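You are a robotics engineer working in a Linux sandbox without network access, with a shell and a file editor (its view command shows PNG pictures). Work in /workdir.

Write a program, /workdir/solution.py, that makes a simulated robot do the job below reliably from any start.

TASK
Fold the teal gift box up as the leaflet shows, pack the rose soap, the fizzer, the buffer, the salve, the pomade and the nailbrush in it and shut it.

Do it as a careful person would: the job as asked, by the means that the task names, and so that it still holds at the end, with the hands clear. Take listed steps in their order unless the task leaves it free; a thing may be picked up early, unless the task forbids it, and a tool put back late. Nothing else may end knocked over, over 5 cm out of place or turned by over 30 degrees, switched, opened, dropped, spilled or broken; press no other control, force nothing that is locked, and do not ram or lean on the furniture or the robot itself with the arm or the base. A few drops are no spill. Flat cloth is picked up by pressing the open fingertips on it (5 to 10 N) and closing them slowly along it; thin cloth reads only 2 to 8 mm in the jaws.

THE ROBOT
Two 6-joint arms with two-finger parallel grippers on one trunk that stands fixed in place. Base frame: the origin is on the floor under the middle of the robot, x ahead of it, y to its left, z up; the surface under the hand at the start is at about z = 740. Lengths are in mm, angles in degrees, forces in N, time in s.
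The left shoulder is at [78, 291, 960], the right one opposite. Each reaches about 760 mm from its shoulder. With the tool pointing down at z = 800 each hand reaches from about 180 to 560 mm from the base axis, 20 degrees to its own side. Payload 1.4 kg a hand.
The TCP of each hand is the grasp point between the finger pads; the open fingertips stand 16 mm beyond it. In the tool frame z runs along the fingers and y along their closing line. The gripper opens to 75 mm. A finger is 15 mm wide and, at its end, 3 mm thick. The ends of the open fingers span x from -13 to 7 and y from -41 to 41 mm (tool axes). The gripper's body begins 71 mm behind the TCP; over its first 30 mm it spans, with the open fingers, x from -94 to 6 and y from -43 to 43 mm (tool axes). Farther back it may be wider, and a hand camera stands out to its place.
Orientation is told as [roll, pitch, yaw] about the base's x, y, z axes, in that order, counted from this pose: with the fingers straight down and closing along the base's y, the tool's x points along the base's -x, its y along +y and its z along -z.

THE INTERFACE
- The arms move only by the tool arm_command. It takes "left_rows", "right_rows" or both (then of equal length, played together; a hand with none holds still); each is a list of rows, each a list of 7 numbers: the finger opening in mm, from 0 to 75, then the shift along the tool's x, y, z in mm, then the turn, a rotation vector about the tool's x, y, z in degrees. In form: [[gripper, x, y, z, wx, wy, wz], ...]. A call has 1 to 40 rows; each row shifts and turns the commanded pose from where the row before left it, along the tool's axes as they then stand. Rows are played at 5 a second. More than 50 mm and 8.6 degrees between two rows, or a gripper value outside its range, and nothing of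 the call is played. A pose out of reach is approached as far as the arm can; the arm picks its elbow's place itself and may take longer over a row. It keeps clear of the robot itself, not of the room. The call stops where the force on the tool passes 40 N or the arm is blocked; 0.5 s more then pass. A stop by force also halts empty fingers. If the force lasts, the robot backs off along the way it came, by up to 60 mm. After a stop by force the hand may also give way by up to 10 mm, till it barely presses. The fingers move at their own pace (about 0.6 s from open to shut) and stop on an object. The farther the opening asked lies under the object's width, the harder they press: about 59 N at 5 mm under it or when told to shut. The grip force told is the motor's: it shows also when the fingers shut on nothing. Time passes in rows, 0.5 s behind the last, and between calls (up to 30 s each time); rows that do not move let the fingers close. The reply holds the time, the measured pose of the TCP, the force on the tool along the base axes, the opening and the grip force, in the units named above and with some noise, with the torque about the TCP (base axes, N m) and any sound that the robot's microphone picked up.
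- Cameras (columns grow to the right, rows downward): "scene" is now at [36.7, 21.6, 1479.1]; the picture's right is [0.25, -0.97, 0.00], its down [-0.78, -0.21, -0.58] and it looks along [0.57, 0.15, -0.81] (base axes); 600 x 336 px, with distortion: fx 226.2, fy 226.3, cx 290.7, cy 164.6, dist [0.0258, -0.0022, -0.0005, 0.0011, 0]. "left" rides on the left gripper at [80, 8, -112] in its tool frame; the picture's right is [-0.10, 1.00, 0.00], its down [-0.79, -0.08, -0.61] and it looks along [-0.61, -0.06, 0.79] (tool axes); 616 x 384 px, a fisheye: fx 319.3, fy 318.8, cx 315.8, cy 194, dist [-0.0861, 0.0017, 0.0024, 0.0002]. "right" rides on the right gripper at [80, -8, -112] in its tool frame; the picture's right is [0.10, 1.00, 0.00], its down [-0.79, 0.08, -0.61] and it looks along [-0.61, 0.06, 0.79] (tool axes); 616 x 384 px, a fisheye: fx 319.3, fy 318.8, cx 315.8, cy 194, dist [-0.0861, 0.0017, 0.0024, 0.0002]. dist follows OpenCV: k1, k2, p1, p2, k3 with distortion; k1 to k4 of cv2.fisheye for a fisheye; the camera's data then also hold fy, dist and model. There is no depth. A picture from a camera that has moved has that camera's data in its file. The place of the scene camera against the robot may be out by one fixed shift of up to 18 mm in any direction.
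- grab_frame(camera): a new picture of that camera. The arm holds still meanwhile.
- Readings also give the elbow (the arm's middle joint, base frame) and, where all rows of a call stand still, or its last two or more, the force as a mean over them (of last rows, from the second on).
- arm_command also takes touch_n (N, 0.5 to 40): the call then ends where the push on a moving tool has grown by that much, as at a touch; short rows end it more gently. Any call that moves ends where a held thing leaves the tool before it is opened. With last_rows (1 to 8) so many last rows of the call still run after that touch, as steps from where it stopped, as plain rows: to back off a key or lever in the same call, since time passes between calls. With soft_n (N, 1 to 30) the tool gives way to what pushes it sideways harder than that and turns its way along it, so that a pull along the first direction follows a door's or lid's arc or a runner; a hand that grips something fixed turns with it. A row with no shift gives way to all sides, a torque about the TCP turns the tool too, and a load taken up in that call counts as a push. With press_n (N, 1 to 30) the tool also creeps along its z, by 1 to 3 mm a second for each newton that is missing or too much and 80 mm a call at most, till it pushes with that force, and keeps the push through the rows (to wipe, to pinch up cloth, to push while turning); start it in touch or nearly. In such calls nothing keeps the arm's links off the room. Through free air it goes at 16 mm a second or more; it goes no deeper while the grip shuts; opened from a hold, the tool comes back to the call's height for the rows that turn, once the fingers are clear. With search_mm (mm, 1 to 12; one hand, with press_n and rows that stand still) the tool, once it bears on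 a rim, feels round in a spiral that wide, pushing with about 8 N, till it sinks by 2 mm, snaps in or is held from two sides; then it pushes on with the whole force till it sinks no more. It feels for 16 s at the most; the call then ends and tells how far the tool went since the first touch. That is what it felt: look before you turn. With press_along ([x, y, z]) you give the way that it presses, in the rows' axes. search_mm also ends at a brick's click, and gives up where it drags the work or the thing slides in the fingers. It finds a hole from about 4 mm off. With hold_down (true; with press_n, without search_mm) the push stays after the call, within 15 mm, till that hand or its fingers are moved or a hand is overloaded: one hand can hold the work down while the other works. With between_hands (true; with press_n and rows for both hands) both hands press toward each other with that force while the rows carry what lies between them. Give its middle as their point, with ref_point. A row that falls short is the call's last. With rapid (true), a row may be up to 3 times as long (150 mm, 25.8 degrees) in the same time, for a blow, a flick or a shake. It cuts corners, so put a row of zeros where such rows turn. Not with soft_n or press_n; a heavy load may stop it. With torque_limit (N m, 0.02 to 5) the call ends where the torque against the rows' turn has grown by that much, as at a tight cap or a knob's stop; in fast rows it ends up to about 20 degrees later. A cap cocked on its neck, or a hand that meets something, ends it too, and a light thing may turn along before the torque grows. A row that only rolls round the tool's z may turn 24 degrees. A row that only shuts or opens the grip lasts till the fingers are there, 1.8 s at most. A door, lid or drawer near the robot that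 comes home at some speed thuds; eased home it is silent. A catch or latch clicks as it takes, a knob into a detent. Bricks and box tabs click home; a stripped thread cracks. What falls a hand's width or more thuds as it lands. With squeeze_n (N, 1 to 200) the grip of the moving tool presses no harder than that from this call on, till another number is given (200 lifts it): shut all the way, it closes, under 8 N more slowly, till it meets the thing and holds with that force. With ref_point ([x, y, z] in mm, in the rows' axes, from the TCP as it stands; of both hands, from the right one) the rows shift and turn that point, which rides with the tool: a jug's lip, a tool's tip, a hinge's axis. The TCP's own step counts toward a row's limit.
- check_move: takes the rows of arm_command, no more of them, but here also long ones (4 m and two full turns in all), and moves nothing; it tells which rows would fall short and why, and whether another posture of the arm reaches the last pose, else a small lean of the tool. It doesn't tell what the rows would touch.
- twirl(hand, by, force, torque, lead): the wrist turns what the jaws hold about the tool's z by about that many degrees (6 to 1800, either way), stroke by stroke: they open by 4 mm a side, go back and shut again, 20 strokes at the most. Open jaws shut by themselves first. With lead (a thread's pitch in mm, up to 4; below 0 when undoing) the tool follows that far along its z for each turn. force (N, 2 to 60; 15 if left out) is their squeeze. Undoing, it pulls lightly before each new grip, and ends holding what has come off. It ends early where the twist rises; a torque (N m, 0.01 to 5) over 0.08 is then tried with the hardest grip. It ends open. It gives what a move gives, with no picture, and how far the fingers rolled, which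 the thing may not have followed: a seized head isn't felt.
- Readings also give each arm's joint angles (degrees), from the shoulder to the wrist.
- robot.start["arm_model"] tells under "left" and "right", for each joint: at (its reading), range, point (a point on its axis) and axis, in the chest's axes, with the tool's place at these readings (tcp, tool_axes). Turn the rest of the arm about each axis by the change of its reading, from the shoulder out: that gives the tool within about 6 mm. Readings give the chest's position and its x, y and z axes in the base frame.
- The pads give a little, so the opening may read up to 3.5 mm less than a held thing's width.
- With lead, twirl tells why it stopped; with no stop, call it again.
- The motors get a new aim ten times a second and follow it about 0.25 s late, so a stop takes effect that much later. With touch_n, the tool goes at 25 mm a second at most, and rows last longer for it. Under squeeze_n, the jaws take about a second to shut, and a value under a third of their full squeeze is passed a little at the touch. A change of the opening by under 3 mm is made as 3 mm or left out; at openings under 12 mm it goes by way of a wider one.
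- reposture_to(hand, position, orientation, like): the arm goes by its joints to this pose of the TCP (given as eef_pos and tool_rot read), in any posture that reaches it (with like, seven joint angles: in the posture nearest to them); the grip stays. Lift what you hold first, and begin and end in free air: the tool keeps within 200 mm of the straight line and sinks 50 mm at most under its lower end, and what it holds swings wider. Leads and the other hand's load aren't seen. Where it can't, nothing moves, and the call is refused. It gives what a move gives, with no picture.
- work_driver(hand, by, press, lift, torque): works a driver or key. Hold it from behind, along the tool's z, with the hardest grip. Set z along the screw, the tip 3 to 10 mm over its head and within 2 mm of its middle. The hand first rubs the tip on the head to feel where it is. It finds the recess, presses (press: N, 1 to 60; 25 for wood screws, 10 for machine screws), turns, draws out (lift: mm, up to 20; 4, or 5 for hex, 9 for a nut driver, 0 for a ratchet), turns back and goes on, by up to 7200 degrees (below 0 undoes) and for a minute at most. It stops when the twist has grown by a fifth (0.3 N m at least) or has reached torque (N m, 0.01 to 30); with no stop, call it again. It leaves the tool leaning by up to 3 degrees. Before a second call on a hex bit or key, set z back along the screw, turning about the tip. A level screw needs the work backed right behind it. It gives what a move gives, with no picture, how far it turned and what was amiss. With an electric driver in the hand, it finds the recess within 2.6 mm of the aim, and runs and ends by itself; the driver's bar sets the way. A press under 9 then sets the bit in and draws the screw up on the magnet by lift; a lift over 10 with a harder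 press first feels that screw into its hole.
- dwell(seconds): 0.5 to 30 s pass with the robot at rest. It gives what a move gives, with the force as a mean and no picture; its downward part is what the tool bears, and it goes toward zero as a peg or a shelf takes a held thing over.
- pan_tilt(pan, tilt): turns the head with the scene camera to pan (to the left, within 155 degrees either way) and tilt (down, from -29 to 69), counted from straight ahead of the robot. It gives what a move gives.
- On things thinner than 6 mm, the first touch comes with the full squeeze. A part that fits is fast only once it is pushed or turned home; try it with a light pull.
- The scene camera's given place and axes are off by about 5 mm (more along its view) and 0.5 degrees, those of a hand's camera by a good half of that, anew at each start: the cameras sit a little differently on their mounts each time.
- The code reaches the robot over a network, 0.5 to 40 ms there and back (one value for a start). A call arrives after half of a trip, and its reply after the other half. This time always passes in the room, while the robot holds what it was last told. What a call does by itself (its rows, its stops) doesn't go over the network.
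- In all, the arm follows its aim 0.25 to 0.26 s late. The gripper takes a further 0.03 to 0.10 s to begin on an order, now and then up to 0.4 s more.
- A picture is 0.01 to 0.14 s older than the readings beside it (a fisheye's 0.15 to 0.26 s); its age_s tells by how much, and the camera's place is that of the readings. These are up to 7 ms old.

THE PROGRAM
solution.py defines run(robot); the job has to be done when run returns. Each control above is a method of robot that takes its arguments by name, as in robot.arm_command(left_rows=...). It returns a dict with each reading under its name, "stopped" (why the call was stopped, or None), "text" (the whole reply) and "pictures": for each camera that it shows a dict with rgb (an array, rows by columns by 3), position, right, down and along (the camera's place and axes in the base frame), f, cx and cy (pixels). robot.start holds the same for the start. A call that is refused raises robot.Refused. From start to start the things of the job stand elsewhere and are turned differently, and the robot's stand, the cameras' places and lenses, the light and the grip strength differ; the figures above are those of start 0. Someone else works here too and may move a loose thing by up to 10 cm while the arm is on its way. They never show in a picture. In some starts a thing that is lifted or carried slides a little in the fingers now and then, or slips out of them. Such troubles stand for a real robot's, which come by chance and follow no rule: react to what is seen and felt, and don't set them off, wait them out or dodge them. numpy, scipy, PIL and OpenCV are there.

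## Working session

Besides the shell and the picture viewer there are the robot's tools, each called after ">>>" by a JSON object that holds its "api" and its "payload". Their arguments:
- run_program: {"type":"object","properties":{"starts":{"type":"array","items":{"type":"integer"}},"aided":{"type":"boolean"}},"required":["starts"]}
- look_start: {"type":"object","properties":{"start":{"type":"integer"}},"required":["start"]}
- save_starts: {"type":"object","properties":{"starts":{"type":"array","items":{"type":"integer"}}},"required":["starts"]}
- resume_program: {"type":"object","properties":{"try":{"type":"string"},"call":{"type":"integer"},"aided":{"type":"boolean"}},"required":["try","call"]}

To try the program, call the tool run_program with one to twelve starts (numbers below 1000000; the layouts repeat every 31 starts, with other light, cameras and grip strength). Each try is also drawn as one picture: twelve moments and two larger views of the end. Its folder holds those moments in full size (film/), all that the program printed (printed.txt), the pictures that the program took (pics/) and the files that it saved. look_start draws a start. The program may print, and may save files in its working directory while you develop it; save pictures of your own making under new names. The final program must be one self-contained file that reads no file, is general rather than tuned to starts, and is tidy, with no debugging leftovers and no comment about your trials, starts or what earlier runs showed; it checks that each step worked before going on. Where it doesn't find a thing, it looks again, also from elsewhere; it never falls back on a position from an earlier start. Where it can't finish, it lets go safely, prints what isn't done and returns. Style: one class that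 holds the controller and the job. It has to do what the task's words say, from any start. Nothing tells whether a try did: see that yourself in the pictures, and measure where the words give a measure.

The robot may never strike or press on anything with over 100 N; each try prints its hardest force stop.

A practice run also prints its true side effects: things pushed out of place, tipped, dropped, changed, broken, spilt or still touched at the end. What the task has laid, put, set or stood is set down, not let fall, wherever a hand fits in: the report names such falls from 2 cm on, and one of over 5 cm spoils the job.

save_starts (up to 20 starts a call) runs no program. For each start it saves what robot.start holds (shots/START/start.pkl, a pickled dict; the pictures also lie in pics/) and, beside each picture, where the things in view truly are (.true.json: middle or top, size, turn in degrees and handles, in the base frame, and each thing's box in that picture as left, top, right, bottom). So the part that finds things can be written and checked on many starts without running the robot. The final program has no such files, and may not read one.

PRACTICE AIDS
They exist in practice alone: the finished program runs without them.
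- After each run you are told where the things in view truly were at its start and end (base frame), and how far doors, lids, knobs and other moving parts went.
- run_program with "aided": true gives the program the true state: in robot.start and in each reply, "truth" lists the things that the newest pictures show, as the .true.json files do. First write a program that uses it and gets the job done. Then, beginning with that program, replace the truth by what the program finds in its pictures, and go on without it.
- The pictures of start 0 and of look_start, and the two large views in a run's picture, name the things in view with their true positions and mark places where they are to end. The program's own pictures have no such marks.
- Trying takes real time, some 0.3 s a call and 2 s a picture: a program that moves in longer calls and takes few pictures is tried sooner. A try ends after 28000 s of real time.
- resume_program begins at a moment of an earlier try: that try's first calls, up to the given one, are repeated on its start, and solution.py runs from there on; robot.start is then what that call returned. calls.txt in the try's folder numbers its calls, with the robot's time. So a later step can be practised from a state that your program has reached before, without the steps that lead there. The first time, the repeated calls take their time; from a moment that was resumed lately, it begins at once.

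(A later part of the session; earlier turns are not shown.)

```bash
cd /workdir && cat src/c_sight.py src/d_fold.py
```

```text
    # ------------------------------------------------------------------- sight

    def snap(self, camera):
        """Take a picture and give it the camera's calibrated place."""
        self.wait()
        picture = self.robot.grab_frame(camera=camera)["pictures"][camera]
        rgb = np.asarray(picture["rgb"], np.float32)
        r, g, b = cv2.split(cv2.GaussianBlur(rgb, (0, 0), 0.7))
        u, _, v = np.linalg.svd(np.column_stack([picture[k] for k in ("right", "down", "along")]))
        view = SimpleNamespace(
            camera=camera,
            rgb=rgb,
            teal=np.clip((np.minimum(g, b) - r - 0.3 * abs(g - b)) / (g + b + 10) / 0.22, 0, 1),
            focal=np.array([picture["f"], picture.get("fy", picture["f"])]),
            centre=np.array([picture["cx"], picture["cy"]]),
            distortion=np.array(picture.get("dist", [0.0] * 5), float),
            fisheye=picture.get("model") == "fisheye",
            mount=frame(u @ v, picture["position"]),
            arms=np.vstack([self.spheres(hand) for hand in SIDE]),
        )
        if camera in SIDE:
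            view.joints = self.joints(camera)
            p, R = forward_kinematics(camera, view.joints)[:2]
            view.mount = np.linalg.inv(frame(R, p)) @ view.mount
        T = self.camera_frame(view)
        view.axes, view.eye = T[:3, :3], T[:3, 3]
        return view

    def camera_frame(self, view, cal=None):
        if view.camera == "scene":
            return self.head @ view.mount
        cal = self.arms[view.camera].cal if cal is None else cal
        p, R, _ = true_pose(view.camera, view.joints, cal)
        return frame(R, p) @ view.mount @ frame(turn(cal[15:18]), cal[18:21])

    @staticmethod
    def laid_flat(box):
        """The nearest pose in which the box's floor lies on the table."""
        x = unit(box[:3, 0] * [1, 1, 0])
        y = np.cross(EZ, x) * np.sign(np.linalg.det(box))
        return frame(np.column_stack([x, y, EZ]), [*box[:2, 3], TABLE])

    def box_guesses(self, view, yaws, shapes):
        """Poses and shapes in which the box covers the largest teal patch, the best first."""
        count, labels, stats, _ = cv2.connectedComponentsWithStats(np.uint8(view.teal > 0.5))
        pixels = np.argwhere(np.ones(labels.shape)[::4, ::4]) * 4
        rays = sight_lines(view, pixels[:, ::-1])
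        spots = at_height(view, rays, TABLE)
        near = (abs(spots[:, :2] - [420, 0]) < [330, 520]).all(1) & unhidden(view, rays)
        rays, spots, labels = rays[near], spots[near], labels[tuple(pixels[near].T)]
        if not labels.any():
            return []
        patch = labels == np.bincount(labels)[1:].argmax() + 1
        guesses = []
        for yaw, angles in product(yaws, shapes):
            box = frame(turn(yaw * EZ) @ self.box[:3, :3], spots[patch].mean(0))
            for _ in range(3):
                covered = np.isfinite(cast(view.eye, rays, panel_frames(box, angles))).any(0)
                if covered.any():
                    box[:3, 3] += spots[patch].mean(0) - spots[covered].mean(0)
            guesses.append(((covered != patch).sum(), box, angles))
        return [guess[1:] for guess in sorted(guesses, key=lambda guess: guess[0])]

    @staticmethod
    def scan_creases(view, fit, pivot, spread, names):
        """Improve a fit by trying every angle for some of the creases."""
        for name in sorted(names, key=CREASES.index):
            support = {}
            for angle in np.arange(0.0, 93.0 if name in ("back wall", "lid") else 121.0, 4.0):
                frames = panel_frames(fit.box, {**fit.angles, name: angle})
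                points, away, _, clear = outline(view, frames)
                found = find_edges(view, points, away, clear, 4)[1] if clear.any() else clear
                support[angle] = (found - 0.4) @ clear
            for angle in sorted(support, key=support.get)[-2:]:
                other = fit_box(view, fit.box, {**fit.angles, name: angle}, pivot, spread, (6, 4, 3))
                fit = max(fit, other, key=lambda fit: fit.support)
        return fit

    def find_box(self, yaws=range(-40, 41, 10), changed=()):
        """With both arms out of the way, find the box in the scene camera's picture."""
        self.park(*SIDE)
        doubt = 1.0 if np.allclose(self.head, np.eye(4)) else 0.01
        loose = 0.1 + 10.0 * np.isin(CREASES, changed)
        spread = np.r_[20, 20, doubt * np.array([12, 0.5, 0.5]), 8, loose]
        shapes = [self.angles]
        if "back wall" in changed:
            for back, lid in product((0, 32, 52, 70, 88), (0, 25, 50, 70, 90)):
                shapes.append({**self.angles, "back wall": back, "lid": lid})
        for pan, tilt in ((0, 62), (15, 52), (-15, 52)):
            self.reading = self.robot.pan_tilt(pan=pan, tilt=tilt)
            view = self.snap("scene")
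            fits = [
                fit_box(view, box, angles, box[:3, 3], spread, (10, 6, 4, 2, 2))
                for box, angles in [(self.box, self.angles), *self.box_guesses(view, yaws, shapes)[:5]]
            ]
            fit = max(fits, key=lambda fit: fit.support)
            fit = self.scan_creases(view, fit, fit.box[:3, 3], spread, changed)
            if fit.quality > 0.7:
                self.box, self.angles = self.laid_flat(fit.box), {**fit.angles, **self.locked}
                self.head = self.box @ np.linalg.inv(fit.box) @ self.head
                return
        raise RuntimeError("the box cannot be found")

    def look(self, hand, *changed):
        """Measure the box from a hand's camera; changed are creases that were just worked."""
        self.worked.update(changed)
        self.feel_command(hand)
        view = self.snap(hand)
        tip = self.pose(hand)[0]
        loose = [0.3 + 0.03 * abs(self.angles[n]) * (n not in self.locked) for n in CREASES]
        loose += 15.0 * np.isin(CREASES, changed)
        loose += 6.0 * np.array([" ear" in n and PANELS[n].parent in changed for n in CREASES])
        spread = np.r_[8, 8, 2.5, 0.4, 0.4, 3, loose]
        fit = fit_box(view, self.box, self.angles, tip, spread, (30, 16, 8, 4, 3))
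        fit = self.scan_creases(view, fit, tip, spread, changed)
        if fit.quality < 0.6:
            raise RuntimeError("the box is not where it was")
        self.arms[hand].box, self.box = fit.box, self.laid_flat(fit.box)
        self.angles = {**fit.angles, **self.locked}

    def viewpoints(self, hand, count):
        """Well spread postures from which a hand's camera sees much of the flat blank."""
        random = np.random.default_rng(1)
        postures = []
        for _ in range(1500):
            heading = turn(EZ * (random.uniform(-115, 115) - 30 * SIDE[hand]))
            R = turn([*random.uniform(-32, 32, 2), 0]) @ heading @ tool_axes(-EZ, -EX)
            target = place(self.box, [random.uniform(-70, 70), random.uniform(-110, 250), 0])
            eye = target - R @ [-0.4, 0.0, 0.92] * random.uniform(190, 300)
            tip = eye - R @ [80.0, 0.0, -128.0]
            q = self.solve(hand, tip, R)
            if tip[2] > TABLE + 55 and tip[1] * SIDE[hand] > -120 and joint_margin(q) > 5:
                x = self.spheres(hand, q)[:-12, 0]
                if x.max() < 530 and x.min() > 150 and self.headroom(hand, q, 55.0, EDGES.points) > 0:
                    postures.append((eye[2], q))
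        postures = np.array([q for _, q in sorted(postures, key=lambda entry: -entry[0])])
        chosen = list(postures[:1])
        while len(chosen) < min(count, len(postures)):
            apart = np.linalg.norm((postures[:, None] - chosen) * [1, 1, 1, 1, 1.5, 0.7], axis=2)
            chosen.append(postures[apart.min(1).argmax()])
        return chosen[:1] + sorted(chosen[1:], key=lambda q: q[5] * -np.sign(chosen[0][5]))

    def calibrate_arm(self, hand):
        """Learn the arm's and its camera's errors from pictures of the flat blank."""
        arm = self.arms[hand]
        spread = np.r_[25, 25, 15, 4, 4, 4, [0.1] * len(CREASES)]
        sightings = []

        def misfit(cal):
            errors = [(cal - CAL_MEAN) / CAL_SPREAD]
            for view, tip, box, weight in sightings:
                moved = frame(view.axes, view.eye) @ np.linalg.inv(self.camera_frame(view, cal))
                D = moved @ self.box @ np.linalg.inv(box)
                errors.append(weight @ np.r_[place(D, tip) - tip, turn_vector(D[:3, :3])])
            return np.concatenate(errors)

        for q in self.viewpoints(hand, 12):
            self.add_swing(hand, q, opening=0.0)
            self.play()
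            view, tip = self.snap(hand), self.pose(hand)[0]
            fit = fit_box(view, self.box, self.angles, tip, spread, (50, 40, 25, 12, 6, 3, 3))
            if fit.quality > 0.65:
                seen = np.linalg.inv(fit.information[:6, :6] + np.diag(spread[:6] ** -2))
                doubt = seen + np.diag([0.4] * 3 + [0.08] * 3) ** 2
                sightings.append((view, tip, fit.box, np.linalg.cholesky(np.linalg.inv(doubt)).T))
                arm.cal = least_squares(misfit, arm.cal, loss="soft_l1", f_scale=2, max_nfev=8).x
        self.park(hand)
        return len(sightings) >= 8 and np.median(abs(misfit(arm.cal))) < 1.8

    def calibrate(self):
        """Find the flat blank and calibrate both arms on it."""
        self.find_box(range(0, 360, 10))
        self.box[:3, 0] *= np.sign(self.box[0, 0])
        self.lid_hand = "left" if self.box[1, 1] > 0 else "right"
        self.front_hand = OTHER[self.lid_hand]
        for hand in SIDE:
            for _ in range(3):
                before = self.box
                calibrated = self.calibrate_arm(hand)
                self.find_box()
                if calibrated and abs((self.box - before) * [200, 200, 0, 1]).max() < 2.5:
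                    break
            else:
                raise RuntimeError(f"the {hand} arm cannot be calibrated")

    # ----------------------------------------------------------------- folding

    def slant(self, hand, *spots):
        """Finger and camera directions, in the box frame, for work at some spots.

        The tool leans toward its shoulder, no more than it must.
        """
        out = place(self.box, np.mean(spots, 0)) - SHOULDER[hand]
        out = self.box[:3, :3].T @ unit(out * [1, 1, 0])
        slants = [(out * sin(lean) - EZ * cos(lean), -out) for lean in range(0, 45, 4)]
        spots = [spot + z * EZ for spot in spots for z in (0, 70)]
        return max(slants, key=lambda s: min(18, *(self.margin(hand, spot, *s) for spot in spots)))

    def hold(self, hand, spot, force, slant=None):
        """Press the box to the table with a fingertip."""
        spot = np.array([*spot, CARD])
        slant = slant or self.slant(hand, spot)
        self.hover(hand, spot + 75 * EZ, *slant, opening=0.0)
        self.look(hand)
        self.add_reach(hand, spot + 5 * EZ, *slant, step=10.0)
        self.reach(hand, spot, *slant, push=-force * EZ, step=2.0)

    def withdraw(self, *hands):
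        for hand in hands:
            self.lift(hand)
        self.park(*hands)

    def station(self, name):
        """The pose in which the box is within reach for a part of the work."""
        (x, inset, y), mirror = STATIONS[name], SIDE[self.lid_hand]
        x = max(x, self.table.edge + inset)
        return frame(np.diag([1.0, mirror, 1.0]), [x, y * mirror, TABLE])

    def slide_blank(self, station):
        """Slide the blank to a station, with a fingertip of each hand pressed on it."""
        spots = {self.front_hand: CARD * EZ - 25 * EY, self.lid_hand: CARD * EZ + 190 * EY}
        goal = self.station(station)
        for _ in range(6):
            self.find_box()
            start = self.box
            ways = {hand: place(goal, spot) - place(start, spot) for hand, spot in spots.items()}
            far = max(np.linalg.norm(way) for way in ways.values())
            if far < 12:
                return
            slants = {}
            for hand, spot in spots.items():
                slants[hand] = self.slant(hand, spot, spot + 1.2 * ways[hand] @ start[:3, :3])
                self.hover(hand, spot + 70 * EZ, *slants[hand], opening=0.0)
            for hand, spot in spots.items():
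                self.look(hand)
                self.reach(hand, spot + 4 * EZ, *slants[hand], step=10.0)
            for hand, spot in spots.items():
                self.add_reach(hand, spot, *slants[hand], push=-7 * EZ, step=1.6)
            self.play()
            twist = turn_vector(goal[:3, :3] @ start[:3, :3].T)
            for hand, spot in spots.items():
                first = self.pose(hand, q=self.arms[hand].goal)[0] - place(start, spot)
                pull = 4 * ways[hand] / max(np.linalg.norm(ways[hand]), 15)
                self.add_line(hand, push=pull * 0.99 - 7 * EZ)
                for t in np.linspace(0, 1.15 + 7 / far, int(far / 8) + 3)[1:]:
                    box = frame(turn(twist * t) @ start[:3, :3], (start + (goal - start) * t)[:3, 3])
                    self.add_line(hand, place(box, spot) + first)
            self.play()
            for hand in spots:
                self.add_line(hand, self.pose(hand)[0] + 3 * EZ, push=np.zeros(3))
            self.play()
            for hand in spots:
                self.lift(hand)
            self.box = goal
        raise RuntimeError("the blank does not slide into place")

    @staticmethod
    def pinch_pose(plan, roll, gap, height=0.0, back=None):
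        """One fingertip stands back from a crease; the other is rolled up about it."""
        outward, tilt = plan.panel.outward, plan.twist * max(roll - 10, 0)
        across = outward * cos(roll) + EZ * sin(roll)
        along = (outward * sin(roll) - EZ * cos(roll)) * cos(tilt) + plan.side * sin(tilt)
        height += CARD / 2 + 2 * sin(roll) + 4 * abs(sin(tilt))
        anchor = plan.spot - (back or plan.back) * outward + height * EZ
        return anchor, along, plan.side, -across * gap / 2

    @staticmethod
    def pinch_gap(plan, roll, angle):
        """The opening at which such a pinch holds its panel at an angle."""
        ahead = angle - roll
        if ahead < 90:
            return plan.back * cos(roll) + plan.panel.length * cos(ahead) + CARD / 2 * sin(ahead)
        return (CARD / 2 + plan.back * sin(angle) + CARD * cos(angle)) / sin(ahead)

    def elbow_room(self, hand, name, plan):
        """How far the opened hand stays from the other raised panels at the end of a pinch."""
        q = self.solve(hand, *self.box_pose(self.box, *self.pinch_pose(plan, plan.roll, 35)))
        if q is None:
            return -99.0
        spheres = arm_spheres(hand, q, self.arms[hand].cal, 35)
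        card = card_points(panel_frames(self.box, self.angles))
        others = EDGES.carried[EDGES.owners, CREASES.index(name)] == 0
        card = card[others & (card[:, 2] > TABLE + 10), None]
        return (np.linalg.norm(spheres[:, :3] - card, axis=2) - spheres[:, 3]).min(initial=10.0)

    def plan_pinch(self, hand, name, goal, liked=EZ):
        """The pinch, among places along a crease, in which the hand can roll farthest."""
        panel, angle = PANELS[name], max(self.angles[name], 0.0)
        tangent = np.cross(EZ, panel.outward)
        plans = []
        for shift, side, twist in product(range(-36, 37, 18), (tangent, -tangent), (0, -0.5, 0.5)):
            for roll in range(58 if angle < LOW else 46, 9, -4):
                plan = SimpleNamespace(panel=panel, angle=angle, side=side, twist=twist, roll=roll)
                plan.spot = panel.crease + shift * tangent
                plan.back, plan.goal, plan.limit = 5.0, roll + angle, goal
                if angle >= LOW:
                    back = (panel.length - 12) * sin(goal - roll) / sin(roll)
                    plan.back, plan.goal = min(back, 48.0, 68 - panel.length * cos(angle)), goal
                poses = [ABOVE, (-6, 70, 8), (10, 70, 15), (roll, 70)]
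                poses.append((roll, self.pinch_gap(plan, roll, plan.goal)))
                worst = min(self.margin(hand, *self.pinch_pose(plan, *pose)) for pose in poses)
                if worst > 2:
                    plan.merit = roll + 0.1 * min(worst, 20) + 5 * side @ liked
                    plan.merit += self.elbow_room(hand, name, plan)
                    plan.merit -= 0.02 * abs(shift) + 6 * abs(twist)
                    plans.append(plan)
                    break
        if not plans:
            raise RuntimeError(f"the {name} is out of reach")
        return max(plans, key=lambda plan: plan.merit)

    def pinch(self, hand, plan):
        """Pin the card at a crease with one finger and fold the panel up with the other.

        Gives the angle that the panel was folded to.
        """
        pose, gap_at = partial(self.pinch_pose, plan), partial(self.pinch_gap, plan)
        width = gap_at(0, plan.angle)
        gap = min(75.0, width + 10)
        level, above = -np.degrees(plan.dip / gap), 8 + plan.panel.length * sin(plan.angle)
        self.add_reach(hand, *pose(level, gap, above), opening=gap, step=10.0)
        self.reach(hand, *pose(level, gap, 7), step=10.0)
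        self.settle(hand, 2.5)
        self.add_reach(hand, *pose(level, gap), push=-4.0 * EZ, step=1.2)
        self.reach(hand, *pose(level, gap), push=-20.0 * EZ, step=6.0)
        roll = self.pry(hand, plan) if plan.angle < LOW else self.bend_over(hand, plan, level)
        held = self.opening(hand)
        reached = min(np.arange(roll, 180.0), key=lambda angle: abs(gap_at(roll, angle) - held - 4))
        for gap in np.linspace(held, 70, 6)[1:]:
            self.add_reach(hand, *pose(roll, gap), opening=gap, push=-5.0 * EZ * (gap < 70))
        self.add_reach(hand, *pose(max(roll - 10, 10), 70, 15))
        self.reach(hand, *pose(*ABOVE), opening=75.0)
        return 0.0 if plan.angle < 15 and held < width - 16 else reached

    def pry(self, hand, plan):
        """Take a low panel between its crease and its edge, and roll it up."""
        pose = partial(self.pinch_pose, plan)
        if plan.squeeze > 15:
            plan.back = 0.0  # so hard a squeeze draws the pinning fingertip into the crease
        width = self.pinch_gap(plan, 0, plan.angle)
        least = self.pinch_gap(plan, plan.roll, plan.limit) - 2 if plan.angle >= 15 else 0.0
        asked, level = np.clip(least, width - 20, width - 8), -np.degrees(plan.dip / (width - 2))
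        self.reach(hand, *pose(level, width - 2), opening=asked, squeeze=plan.squeeze)
        self.wait()
        for roll in np.minimum([2, 15, 30, 45, 60], plan.roll):
            squeeze = min(plan.squeeze, 15.0)
            self.reach(hand, *pose(roll, self.opening(hand) + 2), step=4.5, squeeze=squeeze)
            lost = plan.angle < 15 and self.opening(hand) < width - 15
            if roll == plan.roll or lost:
                return roll

    def bend_over(self, hand, plan, level):
        """Close the fingers while rolling, so that the outer one pushes a raised panel over."""
        closing = 8.0
        for roll in np.minimum([level, 3, 8, 14, 21, 28, 35, 42] + [50] * 6, plan.roll):
            gap = self.opening(hand)
            angle = plan.goal if roll == plan.roll else min(plan.goal, roll + 78)
            asked = max(gap - closing - 10, self.pinch_gap(plan, roll, angle) - 4)
            pose = self.pinch_pose(plan, roll, max(gap - closing, asked) + 2)
            self.reach(hand, *pose, opening=asked, push=-20.0 * EZ, step=4.0, squeeze=13.0)
            closing = np.clip(gap - self.opening(hand), 0, 8)
            if roll == plan.roll and closing < 1:
                break
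        return roll

    def fold(self, hand, name, rest, limit):
        """Fold a panel over, at most to limit, until it stays near the angle rest."""
        side, misses = EZ, 0
        for _ in range(12):
            angle = self.angles[name]
            goal = min(limit if angle > 50 else 125, 18 + rest / self.set_share)
            plan = self.plan_pinch(hand, name, goal, side)
            if side @ plan.side < 0.5:
                side = plan.side
                self.hover(hand, *self.pinch_pose(plan, *ABOVE), opening=75.0)
                self.look(hand, name)
                continue
            plan.dip, plan.squeeze = PRIES[misses % len(PRIES)] if angle < 8 else (1.6, 24.0)
            reached = self.pinch(hand, plan)
            self.angles[name] = max(angle, (reached - 18) * self.set_share)
            self.look(hand, name)
            if reached > goal - 6 and angle >= LOW:
                self.set_share = float(np.clip(self.angles[name] / (goal - 18), 0.5, 0.9))
            misses += self.angles[name] < angle + 3
            if self.angles[name] > rest - 4 or goal == limit < reached + 8:
                break
        if self.angles[name] < rest - 20:
            raise RuntimeError(f"the {name} does not stay up")

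    def fold_side_wall(self, name):
        self.slide_blank(name)
        self.fold(self.front_hand, name, 84, 143)

    def ear_pose(self, name, angle, height=0.0):
        """The fingers stand astride an ear, which is turned to an angle."""
        panel = PANELS[name]
        wall = (self.angles[panel.parent] + 86) / 2
        T = panel_frames(np.eye(4), {**self.angles, name: angle, panel.parent: wall})[name]
        way = np.sign(panel.crease[0])
        side = way * (panel.outward * cos(max(angle, 20)) - way * EX * sin(max(angle, 20)))
        top = place(T, [144 * way, *panel.crease[1:]] + 38 * panel.outward)
        return top + height * EZ, -EZ, side, 19 * EZ - 6 * side

    def fold_ear(self, hand, name):
        """Turn an ear in between the nearly shut fingers, which spares the wall that bears it."""
        pose = partial(self.ear_pose, name)
        self.hover(hand, *pose(30, 40), opening=60.0)
        self.look(hand, name)
        for goal in (147, 152, 156):
            angle = max(self.angles[name], 0.0)
            if angle > 62:
                return
            self.add_reach(hand, *pose(angle, 25), opening=70.0)
            self.reach(hand, *pose(angle), step=8.0)
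            self.settle(hand, 5.0)
            self.grip(hand, 5.0)
            for now in np.linspace(angle, goal, 16):
                self.add_reach(hand, *pose(now))
            self.play()
            for now in np.linspace(goal, 75, 8):
                self.add_reach(hand, *pose(now), opening=5.0 if now > 115 else 18.0)
            self.reach(hand, *pose(75, 45), opening=50.0, step=8.0)
            self.angles[name] = 72.0
            self.look(hand, name)
        raise RuntimeError(f"the {name} does not stay in")

    def fold_ears(self):
        self.slide_blank("ears")
        for end, hand, y in (("front", self.front_hand, 200), ("back", self.lid_hand, -160)):
            self.hold(OTHER[hand], (0, y), 12.0)
            for side in ("far", "near"):
                self.fold_ear(hand, f"{side} {end} ear")
            self.withdraw(*SIDE)
```

```bash
cd /workdir && cat src/e_tray.py
```

```text
    # -------------------------------------------------- front wall, back wall, lid

    @staticmethod
    def rolled(y, z, roll, gap=0.0, x=0.0, pitch=0.0):
        """A fingertip at a place in the box frame, rolled toward the lid.

        With a positive gap the finger nearer the lid is meant, with a negative one the other.
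        """
        R = turn(pitch * EY) @ turn(roll * EX)
        return np.array([x, y, z]), R @ -EZ, -EX, R @ EY * gap / 2

    def outside(self, name, distance, clear=0.0, **angles):
        """The y and z of a point on a panel's outer face, some distance from its crease."""
        angles = {key.replace("_", " "): angle for key, angle in angles.items()}
        T, panel = panel_frames(np.eye(4), {**self.angles, **angles})[name], PANELS[name]
        return place(T, panel.crease + distance * panel.outward - (CARD / 2 + clear) * EZ)[1:]

    def crease_inner_wall(self):
        self.slide_blank("front wall")
        self.fold(self.front_hand, "inner wall", 58, 165)
        self.park(self.front_hand)

    def raise_front_wall(self):
        """Lift the front wall by its crease until a finger fits under it, then push it up."""
        hand = self.front_hand

        def pose(angle, distance, roll=40, height=0):
            y, z = self.outside("front wall", distance, front_wall=angle)
            return self.rolled(y, z + height, roll, -75, ASIDE)

        self.hold(self.lid_hand, (20, 30), 20.0, self.rolled(0, 0, -18)[1:3])
        self.hover(hand, *pose(0, 90, height=60), opening=75.0)
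        self.look(hand, "front wall")
        self.add_reach(hand, *pose(0, 90, height=25), step=10.0)
        self.reach(hand, *pose(0, 70, height=7), step=10.0)
        if self.angles["front wall"] < 20:
            self.reach(hand, *pose(0, 66, height=2), push=-3 * EZ, step=1.5)
            self.reach(hand, *pose(0, 50, height=2), push=4 * EY - EZ, step=3.0)
            for angle in range(10, 61, 10):
                self.add_reach(hand, *pose(angle, 52), push=turn(-angle * EX) @ [0, 2, 3], step=4.0)
            self.play()
            self.add_reach(hand, *pose(30, 75), push=0 * EZ, step=6.0)
        self.reach(hand, *pose(8, 62, 50), step=6.0)
        for angle, roll in ((12, 50), (30, 50), (45, 50), (60, 48), (75, 45), (90, 42)):
            push = turn(-angle * EX) @ EZ * (2 + angle / 30)
            self.add_reach(hand, *pose(angle, 38, roll), push=push, step=4.0)
        self.play()

    def roll_in(self, pitch):
        """Press the inner wall down over the ears, which draws the sides in, and pinch it flat."""
        hand, pose = self.front_hand, partial(self.rolled, x=ASIDE)
        for roll, gap in ((66, 75), (66, 62), (66, 49), (46, 48)):
            self.add_reach(hand, *pose(-84, 41, roll, -gap), opening=gap, push=3.7 * EY, step=4.0)
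        self.play(squeeze_n=20.0)
        z = 72.0
        for force in np.minimum(np.arange(3.0, 40.0), 19):
            y = np.interp(z, [34, 46, 58, 72], [-60, -55, -47, -46])
            roll = np.interp(z, [42, 58, 72], [0, 16, 34])
            gap = min(47.0, (y + 90) / cos(roll))
            down = pose(y, max(z - 5, 48), roll, gap)
            self.reach(hand, *down, opening=gap, push=-force * EZ, step=3.0)
            self.wait(1.0)
            _, y, z = self.in_box(hand)
            if z < 33:
                break
        if z >= 33 or y < -68:
            raise RuntimeError("the inner wall does not go down")
        pose = partial(pose, pitch=pitch)
        self.reach(hand, *pose(-58, 13, 0, 31), opening=31.0, push=-EZ, step=4.0)
        for gap in (24, 18, 13, 9):
            self.reach(hand, *pose(-83, 13, 0, -gap), opening=gap - 4, step=2.0, squeeze=35.0)
        self.grip(hand, 0.0, 45.0)
        self.wait()
        if not 6 < self.opening(hand) < 11.5:
            raise RuntimeError("the inner wall does not lie flat")
        self.angles.update({**dict.fromkeys(TRAY, 89.0), "rim": 57.0, "inner wall": 123.0})

    def lock_tabs(self, lean):
        """Press on the rim while the pinch keeps the tabs over their slots, until they click."""
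        hand, presser = self.front_hand, self.lid_hand
        slant = turn(-lean * EX) @ -EZ, turn(238 * EZ) @ EX
        self.lift(presser, 90)
        self.add_reach(presser, [-55, 20, 90], *slant)
        self.reach(presser, [-70, -66, 74], *slant)
        self.look(presser)
        self.clicks, seated = 0, False
        for force in (15, 19, 22, 24, 26, 27, 28, 29, 30, 31, 32, 32):
            if not seated:
                self.reach(presser, [-70, -78, 64], *slant, step=6.0)
                self.settle(presser)
                self.add_reach(presser, [-70, -78, 52], *slant, step=1.5)
                self.move(presser, push=-5 * EZ, step=1.5)
            self.grip(hand, 0.0, 8.0)
            self.move(presser, push=-force * (EZ + 0.08 * self.box[:3, 1]), step=3.0)
            self.wait()
            self.grip(hand, 13.0)
            _, y, z = self.in_box(presser)
            seated = abs(y - 0.1 * force + 78) < 4.5 and z > 41 and self.clicks < 2
            if not seated:
                self.move(presser, push=0 * EZ)
            if self.clicks >= 2:
                break
        else:
            raise RuntimeError("the tabs do not click home")
        self.locked = dict.fromkeys(TRAY, 89.5)
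        self.angles.update(self.locked)
        self.add_reach(presser, [-70, -72, 68], *slant)
        self.reach(presser, [-60, -20, 110], *slant)
        self.grip(hand, 40.0)
        self.park(presser)
        self.reach(hand, *self.rolled(-80, 85, 0, 0, ASIDE / 2), step=8.0)

    def fold_front(self):
        if not self.locked:
            self.raise_front_wall()
            self.angles["front wall"] = 56.0
            poses = [self.rolled(-83, 10, 0, 0, ASIDE, pitch) for pitch in range(13)]
            free = [self.margin(self.front_hand, *pose) > 12 for pose in poses]
            pitch = np.flatnonzero(free).max(initial=0)
            self.roll_in(pitch)
            self.lock_tabs(27 - pitch / 3)
            self.square_rim()

    def square_rim(self):
        """Press the rim flat: the tabs hold it with some play, which handling the tray uses up."""
        hand = self.front_hand
        slant = -EZ, turn(-40 * EZ) @ -EX
        self.hover(hand, [0, -78, 80], *slant, opening=0.0)
        self.look(hand)
        self.reach(hand, [0, -77.5, 60], *slant, step=6.0)
        self.settle(hand)
        self.add_reach(hand, [0, -77.5, 50], *slant, step=1.5)
        self.move(hand, push=-5 * EZ, step=1.5)
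        for force in (15, 22, 27, 30):
            self.move(hand, push=-force * EZ, step=3.0)
            if abs(self.in_box(hand)[1] + 77.5) > 4:
                break
        self.lift(hand, 80)

    def take_tray(self, station, height):
        """Take the tray by its front wall and slide it to a station."""
        hand, arm, goal = self.front_hand, self.arms[self.front_hand], self.station(station)
        self.hover(hand, *self.rolled(-78, 85, 0), opening=32.0)
        self.look(hand)
        self.reach(hand, *self.rolled(-78, height, 0), step=8.0)
        self.settle(hand, 2.0)
        self.grip(hand, 0.0, 25.0)
        arm.box, self.box = goal @ np.linalg.inv(self.box) @ arm.box, goal
        self.reach(hand, *self.rolled(-78, height, 0), push=-2 * EZ, step=6.0)
        self.look(hand)

    def leave_tray(self):
        self.move(self.front_hand, push=0 * EZ)
        self.grip(self.front_hand, 30.0)
        self.lift(self.front_hand, 90)

    def slide_tray(self, station):
        if abs((self.box - self.station(station)) * [200, 200, 0, 1]).max() > 10:
            self.park(self.lid_hand)
            self.take_tray(station, 33)
            self.leave_tray()
        self.park(self.front_hand)

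    def fold_lid_edges(self):
        """Fold the wings and the flap; a second round mends what the first has disturbed."""
        for name, rest, limit in LID_EDGES * 2:
            if self.angles[name] < rest - 7:
                self.slide_tray(name)
                self.fold(self.lid_hand, name, rest, limit)

    def tuck_back_ears(self):
        """Push the back ears right in: while they stick out they jam the back wall."""
        hand = self.lid_hand
        self.move(self.front_hand, push=-15 * EZ)
        for name, way in (("far back ear", 1), ("near back ear", -1)):
            slant = np.array([0.25 + 0.25 * way, -0.3, -1]), -EX
            self.hover(hand, [48 * way, 118, 80], *slant, opening=0.0)
            self.look(hand, name)
            if self.angles[name] < 86:
                self.add_reach(hand, [48 * way, 118, 28], *slant, step=8.0)
                self.add_reach(hand, [48 * way, 80, 28], *slant, step=6.0)
                self.add_reach(hand, [58 * way, 48, 28], *slant, step=6.0)
                self.reach(hand, [85 * way, 30, 28], *slant, push=3 * way * EX, step=4.0)
                self.add_reach(hand, [55 * way, 50, 28], *slant, push=0 * EX, step=8.0)
                self.lift(hand, 85)
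                self.look(hand, name)
            if self.angles[name] < 84:
                raise RuntimeError(f"the {name} does not stay in")
        self.move(self.front_hand, push=0 * EZ)

    def raise_back_wall(self):
        """Tilt the tray to get a finger under the lid, and push the back wall up with it."""
        holder, hand = self.front_hand, self.lid_hand
        self.worked.add("back wall")
        if self.angles["back wall"] > 20:
            return
        self.park(hand)
        self.take_tray("lid", 18)
        self.tuck_back_ears()
        self.hover(hand, *self.rolled(325, 75, -60), opening=0.0)
        self.look(hand)
        self.reach(holder, *self.rolled(-85, 19, 22), step=5.0)
        self.add_reach(hand, *self.rolled(310, 33, -60), step=10.0)
        self.reach(hand, *self.rolled(240, 33, -60), step=10.0)
        self.add_reach(hand, *self.rolled(236, 72, -60), step=5.0)
        self.reach(holder, *self.rolled(-78, 18, 0), step=5.0)
        self.move(holder, push=-12 * EZ)
        for back, lid, distance, roll, force in (
            (35, 12, 120, -60, 1),
            (48, 13, 100, -65, 1),
            (60, 8, 50, -65, 2),
            (70, 3, 10, -62, 3),
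            (90, 0, 10, -58, 4),
        ):
            pose = self.rolled(*self.outside("lid", distance, 3, back_wall=back, lid=lid), roll)
            self.reach(hand, *pose, push=turn(back * EX) @ EZ * force, step=6.0)
        for back, distance, clear in ((50, 20, 3), (34, 60, 3), (26, 135, 10), (26, 195, 20)):
            pose = self.rolled(*self.outside("lid", distance, clear, back_wall=back, lid=0), -68)
            self.add_reach(hand, *pose, push=0 * EZ, step=8.0)
        self.play()
        self.leave_tray()
        self.angles.update({"back wall": 34.0, "lid": 0.0})
        self.look(holder, "back wall")
        if self.angles["back wall"] <= 20:
            raise RuntimeError("the back wall does not stay up")

    def bring_lid_over(self):
        """Push the lid most of the way over, with the other hand on the rim to steady the box.

        The back wall has to be up before the wings come down; so a lid that has a set from an
        earlier fold is pushed near its crease at first.
        """
        front, hand = self.front_hand, self.lid_hand
        self.hover(front, *self.rolled(-85, 85, 50, -6), opening=0.0)
        self.look(front)
        self.reach(front, *self.rolled(-79, 60, 50, -6), step=8.0)
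        self.settle(front, 2.0)
        self.reach(front, *self.rolled(-79, 52, 50, -6), push=-5 * EZ, step=1.5)
        self.reach(front, *self.rolled(-79, 52, 50, -6), push=2 * EY - 18 * EZ, step=4.0)
        if self.angles["lid"] < 20:
            distances, start = (135, 132, 126, 120, 115, 110), self.outside("lid", 195, 20)
        else:
            distances, start = (15, 10, 10, 20, 50, 105), self.outside("lid", 70, 45)
        self.hover(hand, *self.rolled(*start, -68), opening=0.0)
        self.reach(hand, *self.rolled(*self.outside("lid", distances[0] + 10, 15), -68))
        for distance, back, lid, roll, force in zip(
            distances,
            np.maximum([54, 72, 90, 91, 91, 91], self.angles["back wall"]),
            np.maximum([0, 5, 15, 32, 48, 64], self.angles["lid"]),
            (-68, -64, -58, -48, -40, -35),
            (0, 1, 1, 1, 1.5, 2),
        ):
            y, z = self.outside("lid", distance, 1, back_wall=back, lid=lid)
            push = turn((back + lid) * EX) @ EZ * force * 170 / (distance + 50)
            self.reach(hand, *self.rolled(y, z, roll), push=push, step=5.0)
            if np.linalg.norm(self.in_box(hand)[1:] - [y, z]) > 14:
                raise RuntimeError("the lid catches on something")
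        self.move(front, push=0 * EZ)
        self.add_reach(front, *self.rolled(-85, 62, 55), step=4.0)
        self.add_reach(front, *self.rolled(-120, 75, 55), step=8.0)
        self.reach(front, *self.rolled(-120, 125, 35))
        self.angles.update({"back wall": 90.0, "lid": 64.0})
        self.look(front, "lid")
        if not 17 < self.lid_gape() < 34:
            raise RuntimeError("the lid does not come over")

    def add_fork(self, lid, flap, slope, force, above=0.0):
        """Queue a move of the front hand with one finger on the lid and the other on its flap."""
        y, z = self.outside("flap", 20, 1, back_wall=90, lid=lid, flap=flap)
        gap = (20 * sin(flap) - 2.5 * cos(flap) + CARD) / sin(slope)
        push = force * np.array([0, sin(lid), -cos(lid)]) - min(force, 0.5) * EZ
        pose = self.rolled(y, z + above, slope + lid - 90, -gap)
        self.add_reach(self.front_hand, *pose, opening=gap, push=push, step=4.0)

    def tuck_flap(self):
        """Bend the flap in against a finger behind the box, and lower it behind the front wall.

        The flap is left springy, because it is its pressure on that wall that keeps the lid shut.
        """
        front, back = self.front_hand, self.lid_hand
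        lid, flap = 90 - self.lid_gape(), self.angles["flap"]
        self.grip(front, 32.0, 60.0)
        self.add_fork(lid, flap, 42, 0, above=18.0)
        self.play()
        self.settle(front)
        self.add_fork(67, flap, 42, 0.5)
        self.play()
        self.lift(back, 125)
        self.add_reach(back, *self.rolled(105, 80, -50))
        self.add_reach(back, *self.rolled(100, 42, -55), step=8.0)
        self.reach(back, *self.rolled(86, 42, -55), step=3.0)
        above, height = 0.0, self.outside("flap", 20, back_wall=90, lid=71, flap=100)[1]
        for force in np.arange(1.0, 12.0, 0.7):
            self.add_fork(70, min(62 + 14 * force, 106), min(40 + 4 * force, 52), force, above)
            self.move(back, push=-force * self.box[:3, 1], step=0.5)
            _, y, z = self.in_box(front)
            above += 0.6 * (height - z)
            if force > 3 and np.hypot(self.in_box(back)[1] - 2.7 - y, z - 50.5) < 152 + force / 3:
                self.add_fork(78, 106, 52, force, above / 2)
                self.play()
                if self.in_box(front)[2] < 66:
                    break
        else:
            raise RuntimeError("the flap does not go in")
        self.add_line(back, push=0 * EY, step=1.5)
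        for roll, gap in ((30, 30), (18, 31), (8, 33), (8, 50)):
            self.add_reach(front, *self.rolled(-50, 76, roll, gap), opening=gap, push=-EZ, step=5.0)
        self.press_lid()
        self.reach(back, *self.rolled(125, 75, -50))

    def press_lid(self):
        hand = self.front_hand
        self.reach(hand, *self.rolled(-52, 51, 8, 50), push=-2 * EZ, step=3.0)
        self.insist(hand, 8.0)
        self.lift(hand, 110)
        self.angles.update({"back wall": 88.0, "lid": 92.0, "flap": 88.0})

    def lid_gape(self):
        """By how many degrees the lid is open."""
        return 180.0 - self.angles["back wall"] - self.angles["lid"]

    def shut(self):
        self.worked |= {"back wall", "lid"}
        if self.lid_gape() > 14:
            self.slide_tray("lid")
            self.square_rim()
            self.bring_lid_over()
            self.tuck_flap()
        self.park(self.lid_hand)
        for _ in range(3):
            self.hover(self.front_hand, *self.rolled(-52, 110, 8, 50), opening=50.0)
            self.wait(3.0)
            self.look(self.front_hand, "lid", "flap")
            self.worked.discard("flap")  # the scene camera cannot tell its angle
            if self.lid_gape() < 2.5 and self.angles["flap"] > 60:
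                return self.park(self.front_hand)
            if self.lid_gape() > 14:
                break
            self.press_lid()
        raise RuntimeError("the lid does not stay shut")
```

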